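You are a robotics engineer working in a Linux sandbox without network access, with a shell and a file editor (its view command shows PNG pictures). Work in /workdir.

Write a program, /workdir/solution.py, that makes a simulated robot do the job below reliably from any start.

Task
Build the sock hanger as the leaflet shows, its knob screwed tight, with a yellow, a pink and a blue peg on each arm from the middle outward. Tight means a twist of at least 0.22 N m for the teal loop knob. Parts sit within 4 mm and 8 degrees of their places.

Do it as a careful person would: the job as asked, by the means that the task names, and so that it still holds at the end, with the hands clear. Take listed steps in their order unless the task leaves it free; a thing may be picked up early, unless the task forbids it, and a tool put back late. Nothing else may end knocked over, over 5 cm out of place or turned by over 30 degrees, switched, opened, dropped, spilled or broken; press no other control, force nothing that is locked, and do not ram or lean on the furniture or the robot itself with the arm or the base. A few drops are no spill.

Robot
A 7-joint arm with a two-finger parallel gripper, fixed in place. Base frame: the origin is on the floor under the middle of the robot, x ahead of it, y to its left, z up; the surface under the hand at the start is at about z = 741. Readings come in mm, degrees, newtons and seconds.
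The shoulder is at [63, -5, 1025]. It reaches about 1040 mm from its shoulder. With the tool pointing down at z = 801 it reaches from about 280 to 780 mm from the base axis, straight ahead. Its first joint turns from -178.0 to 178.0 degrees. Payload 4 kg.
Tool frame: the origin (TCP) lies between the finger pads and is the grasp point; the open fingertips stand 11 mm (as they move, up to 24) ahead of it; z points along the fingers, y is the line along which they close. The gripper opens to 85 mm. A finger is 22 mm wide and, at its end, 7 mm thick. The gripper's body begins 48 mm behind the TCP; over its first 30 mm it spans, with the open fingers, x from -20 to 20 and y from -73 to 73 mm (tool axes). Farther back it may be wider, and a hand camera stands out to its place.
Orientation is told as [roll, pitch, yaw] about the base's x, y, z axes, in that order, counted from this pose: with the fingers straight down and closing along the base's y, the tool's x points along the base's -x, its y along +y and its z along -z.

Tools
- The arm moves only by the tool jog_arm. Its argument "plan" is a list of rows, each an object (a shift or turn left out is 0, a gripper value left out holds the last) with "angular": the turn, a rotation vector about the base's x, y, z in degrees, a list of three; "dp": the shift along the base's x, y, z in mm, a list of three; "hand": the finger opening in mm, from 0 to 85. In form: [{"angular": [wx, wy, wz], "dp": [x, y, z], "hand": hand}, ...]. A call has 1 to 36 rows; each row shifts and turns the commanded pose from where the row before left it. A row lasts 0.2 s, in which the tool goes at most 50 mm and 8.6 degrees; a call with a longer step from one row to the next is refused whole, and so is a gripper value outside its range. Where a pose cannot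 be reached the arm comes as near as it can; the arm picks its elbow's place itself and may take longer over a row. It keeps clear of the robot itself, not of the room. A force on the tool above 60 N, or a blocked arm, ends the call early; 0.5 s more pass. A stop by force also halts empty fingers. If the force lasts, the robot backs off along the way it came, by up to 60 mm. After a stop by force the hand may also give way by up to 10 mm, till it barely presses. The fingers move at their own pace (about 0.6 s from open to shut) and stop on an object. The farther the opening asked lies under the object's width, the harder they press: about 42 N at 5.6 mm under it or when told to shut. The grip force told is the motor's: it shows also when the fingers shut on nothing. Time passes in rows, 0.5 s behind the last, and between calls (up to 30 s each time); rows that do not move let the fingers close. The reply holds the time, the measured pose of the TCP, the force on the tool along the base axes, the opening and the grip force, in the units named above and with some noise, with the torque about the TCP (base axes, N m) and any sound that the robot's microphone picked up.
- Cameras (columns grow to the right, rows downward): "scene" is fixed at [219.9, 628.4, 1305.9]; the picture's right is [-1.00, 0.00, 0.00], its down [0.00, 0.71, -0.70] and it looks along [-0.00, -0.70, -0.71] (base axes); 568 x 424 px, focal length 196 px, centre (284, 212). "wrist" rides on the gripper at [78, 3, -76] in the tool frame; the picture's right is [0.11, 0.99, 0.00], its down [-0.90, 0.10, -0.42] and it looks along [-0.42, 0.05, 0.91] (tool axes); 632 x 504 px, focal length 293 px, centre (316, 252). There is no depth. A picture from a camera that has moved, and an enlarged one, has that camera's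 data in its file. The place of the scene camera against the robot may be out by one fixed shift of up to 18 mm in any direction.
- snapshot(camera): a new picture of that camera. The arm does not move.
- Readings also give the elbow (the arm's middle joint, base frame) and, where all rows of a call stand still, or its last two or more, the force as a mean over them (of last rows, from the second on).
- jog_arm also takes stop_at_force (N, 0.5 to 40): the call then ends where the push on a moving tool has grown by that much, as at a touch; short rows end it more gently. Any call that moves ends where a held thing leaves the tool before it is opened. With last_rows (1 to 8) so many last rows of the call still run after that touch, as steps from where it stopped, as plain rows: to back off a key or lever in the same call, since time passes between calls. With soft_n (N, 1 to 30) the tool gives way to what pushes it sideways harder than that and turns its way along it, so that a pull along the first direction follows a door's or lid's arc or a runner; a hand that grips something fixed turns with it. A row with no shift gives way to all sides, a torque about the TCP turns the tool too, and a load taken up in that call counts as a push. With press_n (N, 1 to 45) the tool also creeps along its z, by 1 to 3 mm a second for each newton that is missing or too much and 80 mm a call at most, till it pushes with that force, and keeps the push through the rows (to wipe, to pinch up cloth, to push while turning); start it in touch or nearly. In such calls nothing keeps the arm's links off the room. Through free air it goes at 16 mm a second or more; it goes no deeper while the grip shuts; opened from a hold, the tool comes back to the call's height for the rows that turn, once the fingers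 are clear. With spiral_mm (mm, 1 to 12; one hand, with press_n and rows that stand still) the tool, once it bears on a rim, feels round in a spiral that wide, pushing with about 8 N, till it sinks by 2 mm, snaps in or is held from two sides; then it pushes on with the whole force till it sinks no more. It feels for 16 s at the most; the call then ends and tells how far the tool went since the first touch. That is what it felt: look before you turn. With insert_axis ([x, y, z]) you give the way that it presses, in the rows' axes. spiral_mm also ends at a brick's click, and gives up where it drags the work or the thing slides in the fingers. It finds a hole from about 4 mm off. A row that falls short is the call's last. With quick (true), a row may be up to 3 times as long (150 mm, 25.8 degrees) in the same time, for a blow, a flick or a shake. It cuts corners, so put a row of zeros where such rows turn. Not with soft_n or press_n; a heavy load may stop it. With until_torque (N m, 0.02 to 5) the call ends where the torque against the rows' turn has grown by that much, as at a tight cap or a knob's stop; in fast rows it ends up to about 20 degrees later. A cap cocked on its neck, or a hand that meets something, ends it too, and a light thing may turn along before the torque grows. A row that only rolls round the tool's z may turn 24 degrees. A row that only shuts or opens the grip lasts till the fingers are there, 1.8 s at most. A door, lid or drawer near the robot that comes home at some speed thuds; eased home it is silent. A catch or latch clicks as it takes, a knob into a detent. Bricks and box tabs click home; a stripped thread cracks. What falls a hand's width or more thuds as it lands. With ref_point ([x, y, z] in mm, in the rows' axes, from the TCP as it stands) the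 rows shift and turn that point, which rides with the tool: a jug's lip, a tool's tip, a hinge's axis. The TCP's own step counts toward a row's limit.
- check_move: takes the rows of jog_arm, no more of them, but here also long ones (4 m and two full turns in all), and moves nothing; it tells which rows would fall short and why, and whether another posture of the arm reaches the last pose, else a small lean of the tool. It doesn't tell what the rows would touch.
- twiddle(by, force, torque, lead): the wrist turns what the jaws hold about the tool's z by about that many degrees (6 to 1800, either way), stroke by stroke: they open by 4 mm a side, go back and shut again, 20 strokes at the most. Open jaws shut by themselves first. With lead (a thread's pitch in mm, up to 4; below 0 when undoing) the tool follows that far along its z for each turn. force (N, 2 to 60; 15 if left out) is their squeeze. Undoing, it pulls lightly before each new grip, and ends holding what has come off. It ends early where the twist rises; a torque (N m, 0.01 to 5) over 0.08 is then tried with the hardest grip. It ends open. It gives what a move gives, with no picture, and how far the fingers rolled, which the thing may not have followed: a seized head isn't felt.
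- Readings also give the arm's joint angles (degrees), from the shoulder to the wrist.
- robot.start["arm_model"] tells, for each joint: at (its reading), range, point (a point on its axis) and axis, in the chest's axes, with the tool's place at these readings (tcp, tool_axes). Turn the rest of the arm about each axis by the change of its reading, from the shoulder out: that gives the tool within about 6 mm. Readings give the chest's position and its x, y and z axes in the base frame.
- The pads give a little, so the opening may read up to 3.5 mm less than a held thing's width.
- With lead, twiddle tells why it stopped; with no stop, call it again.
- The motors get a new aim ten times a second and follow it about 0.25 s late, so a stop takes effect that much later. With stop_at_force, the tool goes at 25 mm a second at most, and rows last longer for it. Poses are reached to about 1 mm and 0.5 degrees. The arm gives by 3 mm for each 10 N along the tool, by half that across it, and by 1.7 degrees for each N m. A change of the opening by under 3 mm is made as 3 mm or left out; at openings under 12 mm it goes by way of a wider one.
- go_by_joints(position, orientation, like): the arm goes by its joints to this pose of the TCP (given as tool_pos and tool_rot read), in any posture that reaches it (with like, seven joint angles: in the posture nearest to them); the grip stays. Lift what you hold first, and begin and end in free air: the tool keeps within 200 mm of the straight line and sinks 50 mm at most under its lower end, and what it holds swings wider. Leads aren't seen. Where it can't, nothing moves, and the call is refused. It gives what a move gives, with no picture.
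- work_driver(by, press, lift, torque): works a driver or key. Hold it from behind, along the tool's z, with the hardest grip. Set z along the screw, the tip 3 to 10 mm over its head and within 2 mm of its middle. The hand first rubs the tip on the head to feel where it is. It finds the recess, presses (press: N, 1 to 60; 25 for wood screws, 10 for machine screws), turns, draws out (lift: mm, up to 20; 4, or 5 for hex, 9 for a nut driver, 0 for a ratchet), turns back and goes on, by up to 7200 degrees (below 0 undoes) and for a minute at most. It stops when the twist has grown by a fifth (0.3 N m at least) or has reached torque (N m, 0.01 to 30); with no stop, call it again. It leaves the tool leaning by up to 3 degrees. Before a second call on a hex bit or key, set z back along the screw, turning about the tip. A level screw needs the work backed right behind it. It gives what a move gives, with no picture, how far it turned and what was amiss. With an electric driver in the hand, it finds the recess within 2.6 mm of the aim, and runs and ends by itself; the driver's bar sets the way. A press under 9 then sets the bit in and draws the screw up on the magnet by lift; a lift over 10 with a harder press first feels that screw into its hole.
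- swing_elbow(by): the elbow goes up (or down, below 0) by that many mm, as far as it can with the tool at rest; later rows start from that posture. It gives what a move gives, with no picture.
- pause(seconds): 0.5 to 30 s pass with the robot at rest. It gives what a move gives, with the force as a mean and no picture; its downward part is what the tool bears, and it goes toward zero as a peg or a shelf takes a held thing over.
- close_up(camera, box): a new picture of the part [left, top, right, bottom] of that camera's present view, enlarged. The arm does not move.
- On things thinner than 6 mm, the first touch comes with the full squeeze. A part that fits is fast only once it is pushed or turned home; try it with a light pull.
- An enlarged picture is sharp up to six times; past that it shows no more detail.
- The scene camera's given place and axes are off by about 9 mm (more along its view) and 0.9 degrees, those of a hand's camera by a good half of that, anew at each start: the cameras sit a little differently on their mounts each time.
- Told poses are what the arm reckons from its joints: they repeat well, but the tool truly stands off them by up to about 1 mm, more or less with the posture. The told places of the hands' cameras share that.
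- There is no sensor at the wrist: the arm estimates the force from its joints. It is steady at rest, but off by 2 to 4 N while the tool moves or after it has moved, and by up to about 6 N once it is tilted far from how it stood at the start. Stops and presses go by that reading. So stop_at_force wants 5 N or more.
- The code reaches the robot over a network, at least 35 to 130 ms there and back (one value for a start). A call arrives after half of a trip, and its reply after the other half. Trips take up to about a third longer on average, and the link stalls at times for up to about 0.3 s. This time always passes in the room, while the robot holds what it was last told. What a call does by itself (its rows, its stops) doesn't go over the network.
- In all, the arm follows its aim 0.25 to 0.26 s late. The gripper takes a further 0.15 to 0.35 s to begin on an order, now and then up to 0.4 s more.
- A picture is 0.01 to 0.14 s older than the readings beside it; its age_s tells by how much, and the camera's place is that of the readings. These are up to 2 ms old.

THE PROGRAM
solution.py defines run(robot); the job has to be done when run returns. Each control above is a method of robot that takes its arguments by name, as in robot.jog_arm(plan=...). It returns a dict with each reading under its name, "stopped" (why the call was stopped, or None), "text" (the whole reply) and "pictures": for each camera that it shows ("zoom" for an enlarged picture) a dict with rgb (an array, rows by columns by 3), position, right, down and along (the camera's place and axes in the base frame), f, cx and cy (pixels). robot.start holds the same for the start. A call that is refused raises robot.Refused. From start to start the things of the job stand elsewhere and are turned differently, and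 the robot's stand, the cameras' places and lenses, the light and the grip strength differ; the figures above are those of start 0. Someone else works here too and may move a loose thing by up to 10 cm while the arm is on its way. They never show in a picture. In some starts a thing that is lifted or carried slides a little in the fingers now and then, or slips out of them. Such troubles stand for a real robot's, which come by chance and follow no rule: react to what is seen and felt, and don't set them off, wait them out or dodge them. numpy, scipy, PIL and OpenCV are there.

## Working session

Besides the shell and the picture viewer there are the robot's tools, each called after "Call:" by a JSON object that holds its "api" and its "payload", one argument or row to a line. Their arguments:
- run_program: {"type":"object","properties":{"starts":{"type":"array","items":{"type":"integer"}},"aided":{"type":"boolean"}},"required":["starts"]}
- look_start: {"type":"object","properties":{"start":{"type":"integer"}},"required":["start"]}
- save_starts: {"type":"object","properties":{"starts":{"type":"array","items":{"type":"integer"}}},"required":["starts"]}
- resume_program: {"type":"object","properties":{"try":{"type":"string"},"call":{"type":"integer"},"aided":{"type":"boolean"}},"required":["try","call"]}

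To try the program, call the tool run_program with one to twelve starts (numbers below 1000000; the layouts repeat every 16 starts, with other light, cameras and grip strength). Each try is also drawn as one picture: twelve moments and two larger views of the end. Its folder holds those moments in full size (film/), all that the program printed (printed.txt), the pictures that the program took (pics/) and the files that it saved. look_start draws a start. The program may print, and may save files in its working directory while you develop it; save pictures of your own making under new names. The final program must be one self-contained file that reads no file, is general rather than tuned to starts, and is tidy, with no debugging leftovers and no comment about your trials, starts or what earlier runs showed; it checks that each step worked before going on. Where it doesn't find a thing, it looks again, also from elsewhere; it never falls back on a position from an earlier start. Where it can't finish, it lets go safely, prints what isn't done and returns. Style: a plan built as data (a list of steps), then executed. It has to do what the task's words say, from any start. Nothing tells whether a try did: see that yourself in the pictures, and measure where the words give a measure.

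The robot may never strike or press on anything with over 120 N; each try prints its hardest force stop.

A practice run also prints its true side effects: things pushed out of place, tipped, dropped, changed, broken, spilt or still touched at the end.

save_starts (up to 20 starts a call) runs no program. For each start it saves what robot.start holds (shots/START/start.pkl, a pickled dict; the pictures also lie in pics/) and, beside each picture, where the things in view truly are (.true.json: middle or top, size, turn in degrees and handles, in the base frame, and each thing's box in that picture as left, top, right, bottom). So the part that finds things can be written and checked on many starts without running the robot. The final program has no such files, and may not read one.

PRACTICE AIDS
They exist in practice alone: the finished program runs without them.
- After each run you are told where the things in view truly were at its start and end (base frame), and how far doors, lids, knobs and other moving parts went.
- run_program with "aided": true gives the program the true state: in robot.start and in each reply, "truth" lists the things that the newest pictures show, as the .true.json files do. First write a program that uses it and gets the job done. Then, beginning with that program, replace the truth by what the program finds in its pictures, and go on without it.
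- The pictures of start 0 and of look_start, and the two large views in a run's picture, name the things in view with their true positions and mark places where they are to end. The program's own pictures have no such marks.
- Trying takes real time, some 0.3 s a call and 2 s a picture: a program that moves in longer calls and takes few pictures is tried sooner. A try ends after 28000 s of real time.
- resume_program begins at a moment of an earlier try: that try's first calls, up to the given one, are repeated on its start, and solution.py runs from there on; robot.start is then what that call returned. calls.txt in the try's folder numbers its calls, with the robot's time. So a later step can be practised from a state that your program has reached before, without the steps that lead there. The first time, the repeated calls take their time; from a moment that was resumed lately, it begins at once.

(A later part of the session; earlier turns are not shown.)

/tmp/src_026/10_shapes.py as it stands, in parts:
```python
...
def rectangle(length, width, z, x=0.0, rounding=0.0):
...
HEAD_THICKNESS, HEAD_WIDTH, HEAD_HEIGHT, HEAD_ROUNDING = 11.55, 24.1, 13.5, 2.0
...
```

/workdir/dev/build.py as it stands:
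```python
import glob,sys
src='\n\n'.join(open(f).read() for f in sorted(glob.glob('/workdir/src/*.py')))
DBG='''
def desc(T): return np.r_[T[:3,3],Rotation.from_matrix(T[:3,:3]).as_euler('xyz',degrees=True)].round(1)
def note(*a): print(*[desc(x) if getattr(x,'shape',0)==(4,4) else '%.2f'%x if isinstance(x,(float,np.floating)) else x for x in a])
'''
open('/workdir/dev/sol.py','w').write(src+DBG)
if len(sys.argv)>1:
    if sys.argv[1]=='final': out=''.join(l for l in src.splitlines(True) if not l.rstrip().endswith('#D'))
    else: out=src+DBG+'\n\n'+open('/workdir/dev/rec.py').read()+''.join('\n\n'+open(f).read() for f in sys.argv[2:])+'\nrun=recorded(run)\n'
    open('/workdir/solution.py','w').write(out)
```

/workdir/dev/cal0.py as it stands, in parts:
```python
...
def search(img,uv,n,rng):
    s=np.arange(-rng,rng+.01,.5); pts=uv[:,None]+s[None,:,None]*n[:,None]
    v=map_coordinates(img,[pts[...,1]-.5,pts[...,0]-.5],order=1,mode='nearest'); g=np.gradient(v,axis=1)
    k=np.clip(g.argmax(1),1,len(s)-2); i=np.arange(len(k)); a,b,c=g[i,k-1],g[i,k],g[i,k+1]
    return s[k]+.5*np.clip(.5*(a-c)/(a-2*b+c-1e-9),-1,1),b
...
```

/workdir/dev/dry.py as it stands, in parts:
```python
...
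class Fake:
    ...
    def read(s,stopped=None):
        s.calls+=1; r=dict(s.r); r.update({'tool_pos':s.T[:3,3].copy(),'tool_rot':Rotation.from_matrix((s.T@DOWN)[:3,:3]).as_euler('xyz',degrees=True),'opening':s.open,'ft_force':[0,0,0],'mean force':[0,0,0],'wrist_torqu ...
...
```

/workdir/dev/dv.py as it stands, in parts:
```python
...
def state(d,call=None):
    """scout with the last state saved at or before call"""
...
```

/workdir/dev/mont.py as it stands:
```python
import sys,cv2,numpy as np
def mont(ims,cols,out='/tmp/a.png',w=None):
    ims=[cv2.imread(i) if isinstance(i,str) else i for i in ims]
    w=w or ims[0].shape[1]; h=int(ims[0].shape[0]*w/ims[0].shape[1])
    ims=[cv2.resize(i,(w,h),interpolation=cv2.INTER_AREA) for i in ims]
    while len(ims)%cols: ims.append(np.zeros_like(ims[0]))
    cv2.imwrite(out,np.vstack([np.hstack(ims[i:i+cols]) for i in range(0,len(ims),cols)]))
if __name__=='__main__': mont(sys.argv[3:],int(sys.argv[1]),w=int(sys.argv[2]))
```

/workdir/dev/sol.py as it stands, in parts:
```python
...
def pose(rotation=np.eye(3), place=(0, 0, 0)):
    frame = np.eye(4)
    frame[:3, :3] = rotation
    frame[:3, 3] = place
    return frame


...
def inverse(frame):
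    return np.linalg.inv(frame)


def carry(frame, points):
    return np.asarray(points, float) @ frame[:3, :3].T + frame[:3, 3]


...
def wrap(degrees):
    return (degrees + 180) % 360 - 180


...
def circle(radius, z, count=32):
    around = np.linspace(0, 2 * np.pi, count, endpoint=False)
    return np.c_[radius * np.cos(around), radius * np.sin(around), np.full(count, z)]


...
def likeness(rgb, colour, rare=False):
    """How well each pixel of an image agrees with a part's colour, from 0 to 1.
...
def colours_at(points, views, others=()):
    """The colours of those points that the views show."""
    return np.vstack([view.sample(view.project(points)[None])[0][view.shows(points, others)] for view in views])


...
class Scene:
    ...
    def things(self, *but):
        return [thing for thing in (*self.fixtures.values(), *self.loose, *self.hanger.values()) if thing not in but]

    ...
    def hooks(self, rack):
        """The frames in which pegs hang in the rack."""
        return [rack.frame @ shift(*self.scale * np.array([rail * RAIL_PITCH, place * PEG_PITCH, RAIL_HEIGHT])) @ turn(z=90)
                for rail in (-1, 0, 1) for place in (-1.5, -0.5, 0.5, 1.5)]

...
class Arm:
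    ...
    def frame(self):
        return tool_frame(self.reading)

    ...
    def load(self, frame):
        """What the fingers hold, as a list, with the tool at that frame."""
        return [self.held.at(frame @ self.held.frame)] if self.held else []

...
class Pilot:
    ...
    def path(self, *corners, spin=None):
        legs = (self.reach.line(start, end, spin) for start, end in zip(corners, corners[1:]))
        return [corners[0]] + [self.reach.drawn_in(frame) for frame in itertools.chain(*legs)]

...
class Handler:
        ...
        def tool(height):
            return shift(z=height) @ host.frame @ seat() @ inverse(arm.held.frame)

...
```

```bash
cd /workdir && sed -n 60,100p dev/dv.py; cat > dev/t59.py <<'E'
from dv import *
import re
out={}
for d in sorted(sum((glob.glob('/workdir/runs/%s_start*'%r) for r in sys.argv[2:]),[])):
    ns=sorted(int(os.path.basename(f)[5:-4]) for f in glob.glob(d+'/state[0-9]*.pkl'))
    if not ns: continue
    s=state(d,ns[0]); sc=s.scene; data={}
    for line in open(d+'/out.txt'):
        m=re.match(r'\[(\d+)\] take (.*?) \[(.*?)\] grip \[(.*?)\]',line)
        def fr(t):
            g=np.array(t.split(),float); return pose(Rotation.from_euler('xyz',g[3:],degrees=True).as_matrix(),g[:3])
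        if m: kind,P,G=m[2],fr(m[3]),fr(m[4]); first=True
        m=re.match(r'\[(\d+)\]   (held|seen) \[.*\] (\S+)',line)
        if m and (m[2]=='seen' or first):
            v=s.v(int(m[1])); sh=sc.kinds[kind].shape
            if m[2]=='held': first=False
            F=v.tool@inverse(G) if m[2]=='held' else P
            if m[2]=='seen' and (not first or float(m[3])<.5): continue
            c=colours_at(carry(F,sh.core),[v])
            if len(c)>3: data.setdefault(sh.colour,[]).append((m[2],int(m[1]),float(m[3]),c))
    v=s.v([i for i in s.L.pics if i<ns[0]][7])
    data['table']=colours_at(sc.hanger['foot'].frame[:3,3]+circle(80,0,60),[v],sc.things()); data['balance']=s.arm.balance
    out[os.path.basename(d)]=data
pickle.dump(out,open(sys.argv[1],'wb'))
E
cd dev; (python3 t59.py /tmp/c1.pkl 016 019 021 & sleep 3; python3 t59.py /tmp/c2.pkl 024 026; wait); cat > t60.py <<'E'
from dv import *
D={**pickle.load(open('/tmp/c1.pkl','rb')),**pickle.load(open('/tmp/c2.pkl','rb'))}
def hsv(c): return cv2.cvtColor(np.float32(c)[None],cv2.COLOR_RGB2HSV)[0]
C={'pink':336,'blue':223,'yellow':45,'teal':160}
for k,d in D.items():
    t=hsv(d['table']); s='%s T(%3d %.2f)'%(k.replace('start',''),np.median(wrap(t[:,0])),np.median(t[:,1]))
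    for c in C:
        if c in d:
            H=[np.median(wrap(hsv(x[3])[:,0]-C[c]))+C[c] for x in d[c]]; S=[np.median(hsv(x[3])[:,1]) for x in d[c]]; f=[likeness(x[3][None],c).mean() for x in d[c]]
            s+=' |%s %d-%d s%.2f-%.2f f%.2f q%.2f'%(c[0],min(H),max(H),min(S),max(S),min(f),min(x[2] for x in d[c]))
    if 'white' in d: s+=' |w %.2f q%.2f'%(min(likeness(x[3][None],'white').mean() for x in d['white']),min(x[2] for x in d['white']))
    print(s.replace('0.','.'))
E
python3 t60.py
```

```text
        s.files=dict(zip(s.pics,fs[-len(s.pics):] if len(fs)-len(s.pics) in (1,2) else fs))
    def pic(s,i):
        p=dict(list(s.L[i][2]['pictures'].values())[0]); p['rgb']=cv2.imread(s.files[i])[:,:,::-1].copy(); return p
    def reading(s,i):
        while 'tool_pos' not in s.L[i][2]: i-=1
        return s.L[i][2]
    def view(s,i,fix=np.eye(4),bal=(1,1,1)):
        v=View(s.pic(i),fix,bal); r=s.reading(i); v.tool=toolof(r); v.blockers=[Thing('fingers',finger_shape(round(r['opening'])),v.tool)]; return v
def surveys():
    cal=pickle.load(open('/workdir/dev/cal.pkl','rb'))
    for d,(fix,hub,scale) in cal.items():
        L=Log(d); vs=[L.view(i,fix) for i in L.pics[7:13]]
        w=colours_at(carry(hub,scale*np.vstack([circle(35,1.5),circle(35,-146),circle(55,-146)])),vs+[L.view(i,fix) for i in L.pics[1:4]],[Thing('s',stand_shape(scale),hub)]); L.nw=(w.max(1)<248).sum(); w=np.median(w[w.max(1)<248],0); bal=w.mean()/w
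        L.V=[L.view(i,fix,bal) for i in L.pics[:15]]; L.hub=hub; L.scale=scale; L.table=hub[2,3]-HUB_HEIGHT*scale; L.T=L.L[0][2]['truth']; L.n=int(d.split('start')[1]); L.white=w
        yield L
class End(BaseException): pass
class Replay:
    class Refused(Exception): pass
    def __init__(s,d,stop=None): s.log=Log(d); s.i=0; s.start=s.log.L[0][2]; s.stop=stop or len(s.log.L)-1
    def __getattr__(s,name):
        def call(**kw):
            s.i+=1
            if s.i>s.stop or s.log.L[s.i][0]!=name: raise End(s.i)
            r=dict(s.log.L[s.i][2])
            if 'refused' in r: raise s.Refused(r['refused'])
            if r['pictures']: r['pictures']={list(r['pictures'])[0]:s.log.pic(s.i)}
            return r
        return call
def hsv(c): return cv2.cvtColor(np.float32(c).reshape(1,-1,3),cv2.COLOR_RGB2HSV)[0]*[1,100,1]
def state(d,call=None):
    """scout with the last state saved at or before call"""
    d=d if '/' in d else '/workdir/runs/'+d
    ns=sorted(int(os.path.basename(f)[5:-4]) for f in glob.glob(d+'/state[0-9]*.pkl')); n=max(k for k in ns if call is None or k<=call)
    R=Replay(d); R.i=0
    while R.log.L[R.i+1][0]!='snapshot': R.i+=1
    arm=Arm(R); sc=Scene(); L=R.log; arm.reading=L.reading(call or n)
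    arm.fix,arm.balance,s,sc.table,(fx,lo,bu),held=pickle.load(open(d+'/state%d.pkl'%n,'rb')); sc.scale=s; sc.kinds=kinds_of(s)
    def mk(k,f): return Thing(k,stand_shape(s) if k=='stand' else foot_shape(s) if k=='foot' else post_shape(s) if k=='post' else leaflet_shape() if k=='leaflet' else sc.kinds[k].shape,f)
    sc.fixtures={n:mk(k,f) for n,k,f in fx}; sc.loose=[mk(k,f) for n,k,f in lo]; sc.hanger={n:mk(k,f) for n,k,f in bu}; arm.held=held and mk(*held)
    sc.fixtures['post']=mk('post',sc.fixtures['tray'].frame)
    S=Scout(Pilot(arm,sc)); S.L=L; S.v=lambda i:L.view(i,arm.fix,arm.balance); return S
016_0 T( 25 .46) |p 347-356 s.45-.49 f.71 q.70 |y 43-45 s.85-.91 f.80 q.76 |t 170-173 s.41-.78 f.86 q.71 |w .96 q.72
016_1 T( 30 .41) |t 173-184 s.34-.67 f.91 q.48 |w .99 q.86
016_4 T( 23 .37) |t 171-173 s.50-.72 f.90 q.89 |w .96 q.89
016_6 T( 31 .51) |t 173-185 s.61-.75 f.91 q.85 |w .85 q.92
019_10 T( 22 .54) |t 170-177 s.39-.66 f.86 q.38 |w .95 q.83Traceback (most recent call last):
  File "/workdir/dev/t60.py", line 6, in <module>
    t=hsv(d['table']); s='%s T(%3d %.2f)'%(k.replace('start',''),np.median(wrap(t[:,0])),np.median(t[:,1]))
  File "/workdir/dev/t60.py", line 3, in hsv
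    def hsv(c): return cv2.cvtColor(np.float32(c)[None],cv2.COLOR_RGB2HSV)[0]
                       ~~~~~~~~~~~~^^^^^^^^^^^^^^^^^^^^^^^^^^^^^^^^^^^^^^^
cv2.error: OpenCV(4.12.0) /io/opencv/modules/imgproc/src/color.cpp:199: error: (-215:Assertion failed) !_src.empty() in function 'cvtColor'
```

```bash
cd /workdir/dev; sed -i "s/t=hsv(d\['table'\]);/t=hsv(d['table'] if len(d['table']) else [[1,1,1]]);/; s/^for k,d in D.items():/for k,d in [x for x in D.items() if 'pink' in x[1] and x[0]>'02']:/" t60.py; python3 t60.py
```

```text
021_15 T( 28 .29) |p 348-391 s.40-.44 f.28 q.62 |b 221-393 s.51-.69 f.43 q.72 |y 45-50 s.78-.86 f.76 q.86 |t 174-186 s.41-.67 f.85 q.91 |w .96 q.80
021_16 T( 21 .39) |p 340-346 s.45-.47 f.79 q.75 |b 217-220 s.54-.63 f.75 q.76 |y 39-40 s.76-.79 f.78 q.81 |t 169-172 s.28-.67 f.80 q.92 |w .97 q.78
021_17 T( 28 .31) |p 347-357 s.38-.42 f.66 q.60 |b 221-224 s.45-.58 f.78 q.70 |y 41-45 s.63-.75 f.80 q.72 |t 177-181 s.39-.62 f.89 q.94 |w 1.00 q.88
021_18 T(  6 .34) |p 342-354 s.44-.47 f.81 q.75 |b 217-221 s.50-.69 f.81 q.79 |y 40-44 s.69-.86 f.83 q.88 |t 165-172 s.41-.68 f.84 q.85 |w 1.00 q.94
021_23 T( 42 .54) |p 344-352 s.42-.45 f.73 q.72 |b 218-230 s.51-.67 f.51 q.73 |y 43-46 s.75-.90 f.74 q.79 |t 166-179 s.44-.70 f.91 q.95 |w .97 q.92
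021_27 T(  0 .00) |p 335-345 s.45-.47 f.77 q.87 |b 217-220 s.61-.73 f.80 q.81 |y 39-43 s.76-.89 f.77 q.83 |t 166-181 s.49-.71 f.82 q.72 |w .93 q.85
021_3 T( 31 .34) |p 343-351 s.40-.43 f.76 q.69 |b 221-223 s.50-.67 f.63 q.92 |y 35-47 s.46-.81 f.44 q.87 |t 175-178 s.50-.62 f.94 q.90 |w .95 q.81
021_8 T(  0 .00) |p 343-351 s.41-.44 f.76 q.81 |b 218-221 s.50-.72 f.80 q.77 |y 45-46 s.73-.91 f.82 q.90 |t 176-181 s.43-.73 f.86 q.58 |w .84 q.90
021_9 T( 41 .48) |p 339-350 s.43-.49 f.63 q.78 |b 219-223 s.53-.69 f.67 q.73 |y 43-45 s.76-.94 f.76 q.91 |t 165-181 s.46-.78 f.91 q.81 |w 1.00 q.87
024_32 T(  8 .25) |p 341-348 s.44-.47 f.81 q.72 |b 218-220 s.56-.66 f.82 q.79 |y 41-43 s.79-.84 f.84 q.85 |t 177-182 s.36-.64 f.85 q.71 |w .88 q.72
024_33 T( 46 .31) |p 344-353 s.39-.41 f.77 q.69 |b 222-224 s.53-.63 f.82 q.81 |y 44-47 s.74-.78 f.78 q.78 |t 182-189 s.39-.69 f.94 q.90 |w .96 q.89
024_34 T( 40 .34) |p 331-346 s.42-.48 f.83 q.74 |b 216-220 s.46-.64 f.82 q.79 |y 37-42 s.65-.80 f.74 q.83 |t 172-177 s.49-.71 f.81 q.74 |w .89 q.86
024_35 T( 41 .57) |p 346-352 s.41-.42 f.72 q.77 |b 218-232 s.43-.58 f.50 q.65 |y 36-43 s.53-.75 f.46 q.77 |t 169-177 s.43-.61 f.88 q.85 |w 1.00 q.86
024_36 T( 40 .39) |p 346-354 s.43-.49 f.77 q.81 |b 216-390 s.43-.64 f.45 q.78 |y 37-42 s.64-.82 f.81 q.86 |t 152-167 s.26-.61 f.71 q.71 |w .99 q.86
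024_37 T(  9 .32) |p 337-349 s.42-.44 f.73 q.82 |b 220-223 s.53-.63 f.59 q.77 |y 41-44 s.59-.85 f.68 q.89 |t 170-176 s.43-.71 f.87 q.85 |w 1.00 q.88
024_38 T( 41 .63) |p 340-354 s.40-.49 f.77 q.73 |b 221-224 s.55-.67 f.78 q.86 |y 44-48 s.65-.93 f.48 q.72 |t 177-186 s.53-.74 f.76 q.76 |w .99 q.95
024_39 T(  7 .39) |p 334-341 s.45-.48 f.82 q.84 |b 215-217 s.60-.73 f.78 q.73 |y 39-42 s.79-.86 f.79 q.86 |t 160-175 s.52-.72 f.91 q.91 |w .88 q.94
024_40 T(  0 .00) |p 341-353 s.42-.45 f.62 q.68 |b 220-222 s.45-.64 f.58 q.72 |y 41-46 s.74-.85 f.78 q.85 |t 177-182 s.40-.72 f.85 q.22 |w .84 q.89
024_41 T( 30 .58) |p 345-353 s.51-.55 f.83 q.75 |b 219-224 s.53-.66 f.81 q.68 |y 35-38 s.77-.92 f.67 q.76 |t 156-178 s.41-.69 f.82 q.96 |w 1.00 q.89
024_42 T( 13 .24) |p 349-362 s.41-.46 f.29 q.53 |b 220-237 s.51-.66 f.55 q.76 |y 44-48 s.76-.86 f.85 q.84 |t 173-180 s.36-.71 f.83 q.57 |w .95 q.91
024_43 T(  0 .00) |p 334-343 s.42-.44 f.83 q.81 |b 214-217 s.55-.68 f.78 q.88 |y 36-40 s.66-.77 f.53 q.62 |t 170-182 s.29-.67 f.73 q.83 |w .98 q.78
026_44 T( 37 .47) |p 339-392 s.40-.48 f.39 q.88 |b 218-393 s.34-.67 f.41 q.91 |y 38-44 s.69-.79 f.71 q.89 |t 163-182 s.42-.66 f.90 q.91 |w .75 q.88
026_45 T( 17 .35) |p 346-358 s.45-.52 f.54 q.70 |b 220-394 s.50-.63 f.42 q.88 |y 40-45 s.68-.95 f.80 q.90 |t 166-177 s.45-.78 f.93 q.85 |w .95 q.91
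026_47 T( 13 .25) |p 343-385 s.40-.46 f.43 q.86 |b 218-387 s.46-.64 f.43 q.78 |y 42-45 s.75-.84 f.73 q.86 |t 171-179 s.34-.62 f.87 q.49 |w 1.00 q.92
026_48 T( 43 .56) |p 340-349 s.41-.44 f.77 q.81 |b 220-223 s.52-.68 f.77 q.81 |y 42-44 s.77-.79 f.79 q.79 |t 177-185 s.41-.68 f.90 q.85 |w .94 q.77
026_49 T( 25 .56) |p 348-357 s.51-.55 f.75 q.64 |b 221-225 s.49-.64 f.80 q.84 |y 37-40 s.87-.93 f.78 q.84 |t 161-170 s.42-.74 f.87 q.79 |w 1.00 q.88
026_50 T(  8 .26) |p 338-355 s.40-.44 f.76 q.79 |b 219-223 s.49-.65 f.80 q.73 |y 39-43 s.63-.79 f.78 q.83 |t 171-183 s.45-.66 f.84 q.87 |w .93 q.88
026_51 T( 38 .41) |p 350-356 s.42-.48 f.56 q.51 |b 220-223 s.57-.68 f.71 q.68 |y 42-46 s.85-.92 f.83 q.79 |t 174-180 s.56-.68 f.94 q.75 |w .97 q.87
026_52 T( 38 .41) |p 355-366 s.46-.56 f.03 q.09 |y 42-48 s.78-.99 f.96 q.84 |t 162-182 s.32-.73 f.77 q.84 |w .93 q.85
026_53 T( 30 .44) |p 351-361 s.45-.49 f.47 q.60 |b 221-225 s.50-.64 f.78 q.73 |y 42-44 s.77-.91 f.77 q.89 |t 175-185 s.37-.68 f.88 q.79 |w 1.00 q.92
026_54 T( 43 .50) |p 334-347 s.40-.48 f.78 q.82 |b 219-223 s.55-.67 f.76 q.77 |y 42-46 s.67-.87 f.45 q.83 |t 176-186 s.50-.71 f.95 q.86 |w 1.00 q.77
026_55 T( 49 .52) |p 343-354 s.40-.43 f.77 q.79 |b 219-223 s.51-.68 f.71 q.75 |y 44-47 s.73-.86 f.75 q.91 |t 164-176 s.47-.66 f.91 q.95 |w .87 q.81
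```

```bash
cd /workdir/dev; cat > t61.py <<'E'
from dv import *
import re
D={**pickle.load(open('/tmp/c1.pkl','rb')),**pickle.load(open('/tmp/c2.pkl','rb'))}
C={'pink':343,'blue':220,'yellow':43}; rows=[]
for k,d in [x for x in D.items() if 'pink' in x[1] and x[0]>'02']:
    dd='/workdir/runs/'+k; n=int(re.search(r'\[(\d+)\] rack ',open(dd+'/out.txt').read())[1])
    ns=sorted(int(os.path.basename(f)[5:-4]) for f in glob.glob(dd+'/state[0-9]*.pkl')); s=state(dd,ns[0]); sc=s.scene
    vs=[s.v(i) for i in [i for i in s.L.pics if i<=n][-2:]]
    h=hsv(colours_at(np.vstack([carry(f,rectangle(3,12,HEAD_HEIGHT-2)) for f in sc.hooks(sc.fixtures['rack'])]),vs))
    line=k.replace('start','')+' n%d'%sum(map(hangs,sc.loose))
    for c in C:
        o=wrap(h[:,0]-C[c]); m=abs(o)<25; t=np.median(o[m])
        if c in d:
            H=np.concatenate([wrap(hsv(x[3])[:,0]-C[c]) for x in d[c]]); H=H[abs(H-t)<(22 if c!='yellow' else 15)]-t
            line+=' | %s %5.1f s%2d rel %s'%(c[0],t,np.median(h[m,1]),np.percentile(H,[2,50,90,98]).round().astype(int))
    print(line)
E
python3 t61.py; grep -n "likeness\|\.colour" ../src/*.py | cut -c1-170; grep -n "^class Shape" -A28 ../src/10_shapes.py
```

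```text
021_15 n12 | p   6.8 s34 rel [-3  5 12 17] | b   1.7 s62 rel [-2  0  4  8] | y   6.9 s77 rel [-15  -1   1   1]
021_16 n12 | p  -5.2 s39 rel [ 0  5  9 12] | b   0.3 s54 rel [-5 -2  1  7] | y   1.8 s71 rel [-10  -5  -3  -2]
021_17 n12 | p   0.6 s27 rel [-1  9 15 18] | b   1.7 s52 rel [-3  0  4 10] | y   9.5 s50 rel [-14  -8  -2   0]
021_18 n12 | p  -1.5 s37 rel [-1  5 12 16] | b  -0.4 s59 rel [-3  0  3 10] | y   1.6 s71 rel [-12  -1   0   1]
021_23 n12 | p  -0.1 s38 rel [-1  5 11 16] | b  -0.3 s62 rel [-3  1  5 13] | y   4.6 s75 rel [-12  -2   0   0]
021_27 n12 | p  -7.6 s42 rel [-8  4 12 16] | b  -2.1 s66 rel [-2  1  3  7] | y   1.3 s80 rel [-11  -3   0   1]
021_3 n12 | p   0.6 s35 rel [-4  4  9 14] | b   2.2 s58 rel [-3  0  3 11] | y   3.9 s68 rel [-14  -2   1   3]
021_8 n12 | p  -0.0 s39 rel [-3  3 10 13] | b  -0.7 s67 rel [-2  1  3  9] | y   5.5 s78 rel [-9 -2  0  0]
021_9 n12 | p  -4.3 s42 rel [-1  6 12 16] | b  -0.4 s69 rel [-2  1  6 17] | y   2.9 s80 rel [-14  -2   0   1]
024_32 n12 | p  -2.4 s40 rel [-2  5  8 13] | b  -1.3 s60 rel [-2  1  3  6] | y   1.0 s70 rel [-13  -2   0   1]
024_33 n12 | p   0.2 s36 rel [-3  6 11 16] | b   2.2 s63 rel [-2  1  3  5] | y   5.6 s69 rel [-9 -2  0  0]
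024_34 n11 | p  -9.1 s37 rel [-4  2 12 19] | b  -2.0 s63 rel [-4  0  5 12] | y  -0.0 s71 rel [-14  -2   0   0]
024_35 n12 | p  -1.7 s29 rel [ 1  8 12 15] | b  -0.8 s51 rel [-4  0  4 11] | y   9.8 s54 rel [-14 -11  -9  -6]
024_36 n12 | p  -2.7 s24 rel [-1  9 15 19] | b  -2.6 s53 rel [-2  3  7 15] | y   9.4 s52 rel [-15 -12   7   8]
024_37 n12 | p -13.5 s25 rel [-5 12 20 21] | b   0.2 s60 rel [-3  0  7 13] | y  12.3 s56 rel [-15 -12  -3   8]
024_38 n11 | p  -0.7 s40 rel [-3  4 12 18] | b   1.6 s66 rel [-3  1  4 10] | y   5.8 s81 rel [-11  -2   0   1]
024_39 n12 | p  -7.8 s43 rel [-3  2  9 16] | b  -3.2 s63 rel [-4  0  3  7] | y  -0.2 s75 rel [-13  -1   0   1]
024_40 n12 | p  -1.7 s39 rel [-2  5 12 21] | b  -0.3 s65 rel [-2  1  5 11] | y   3.2 s76 rel [-13  -2   0   1]
024_41 n12 | p   0.9 s42 rel [ 0  4  9 16] | b   0.5 s60 rel [-3  2  6 13] | y  -0.7 s75 rel [-14  -5  -1   1]
024_42 n12 | p   6.0 s36 rel [-2  3 14 18] | b   1.5 s61 rel [-2  1  4 17] | y   6.2 s73 rel [-14  -2   0   0]
024_43 n12 | p  -9.1 s34 rel [-2  4 11 14] | b  -3.8 s57 rel [-3  0  3  8] | y  -2.3 s63 rel [-14  -2   1   1]
026_44 n12 | p  -3.5 s38 rel [-1  6 15 19] | b  -0.4 s61 rel [-3  0  5  9] | y   2.1 s71 rel [-12  -1   0   1]
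026_45 n12 | p  -0.7 s33 rel [-8  8 16 19] | b  -0.9 s60 rel [-2  2  5 13] | y   9.1 s67 rel [-14  -7   0   3]
026_47 n10 | p   1.0 s38 rel [-1  5 13 16] | b  -1.3 s63 rel [-2  1  5  9] | y   2.8 s71 rel [-11  -2   0   0]
026_48 n12 | p  -3.8 s37 rel [-3  4 12 15] | b   1.4 s58 rel [-3  0  3  7] | y   2.4 s66 rel [-8 -1  0  1]
026_49 n12 | p   5.9 s41 rel [-3  4  9 16] | b   1.2 s59 rel [-2  1  5 12] | y  -0.3 s82 rel [-11  -3   0   3]
026_50 n12 | p  -3.8 s35 rel [-3  3 13 20] | b   1.4 s61 rel [-4  1  5 12] | y   1.7 s67 rel [-12  -2   0   1]
026_51 n12 | p   6.8 s38 rel [-3  3  9 16] | b   2.2 s60 rel [-4  0  4 13] | y   5.5 s76 rel [-11  -3  -1   0]
026_52 n12 | p  10.4 s34 rel [-1  7 13 15] | y  10.3 s67 rel [-15  -7  -1   0]
026_53 n12 | p   6.3 s36 rel [-2  6 13 17] | b   2.7 s55 rel [-3  1  5 13] | y   5.7 s67 rel [-13  -5  -1   3]
026_54 n11 | p  -8.0 s39 rel [-2  4 11 18] | b   0.6 s64 rel [-3  0  3  7] | y   1.8 s73 rel [-14  -1   1   3]
026_55 n12 | p   2.9 s37 rel [-6  1 10 12] | b   1.7 s57 rel [-4 -1  2  6] | y   5.1 s75 rel [-14  -1   0   1]
../src/20_vision.py:7:def likeness(rgb, colour, rare=False):
../src/20_vision.py:157:    like = likeness(profile, thing.shape.colour)
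../src/20_vision.py:160:    if thing.shape.colour == "white":
../src/20_vision.py:164:    if thing.shape.colour == "teal":
../src/20_vision.py:240:    return likeness(colours[None], thing.shape.colour).mean() if len(colours) > 3 else 0.0
../src/30_scene.py:95:                frames += [frame for _, frame in chart.spot(Shape("teal", bars), rests, likeness(chart.rgb, "teal"), 3)]
../src/30_scene.py:107:            like = likeness(chart.rgb, kind.shape.colour, rare=True)
../src/30_scene.py:162:                if len(colours) and likeness(colours[None], shape.colour).mean() > 0.45:
50:class Shape:
51-    """Solids whose outline is fitted, rims of its faces, and solids that only take up room.
52-
53-    If distinct, each solid's outline also counts where another of them lies behind it.
54-    """
55-    colour: str
56-    solids: list
57-    rims: list = field(default_factory=list)
58-    extras: list = field(default_factory=list)
59-    distinct: bool = False
60-
61-    @property
62-    def bulk(self):
63-        return self.solids + self.extras
64-
65-    @functools.cached_property
66-    def points(self):
67-        return np.vstack([solid.points for solid in self.solids])
68-
69-    @functools.cached_property
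70-    def middle(self):
71-        return (self.points.min(0) + self.points.max(0)) / 2
72-
73-    @functools.cached_property
74-    def wire(self):
75-        """Points along all edges."""
76-        return thinned(np.vstack([solid.points for solid in self.bulk]
77-                                 + [np.linspace(a, b, int(np.linalg.norm(b - a) / 4) + 2)
78-                                    for solid in self.bulk for a, b in solid.creases()]), 4)
```

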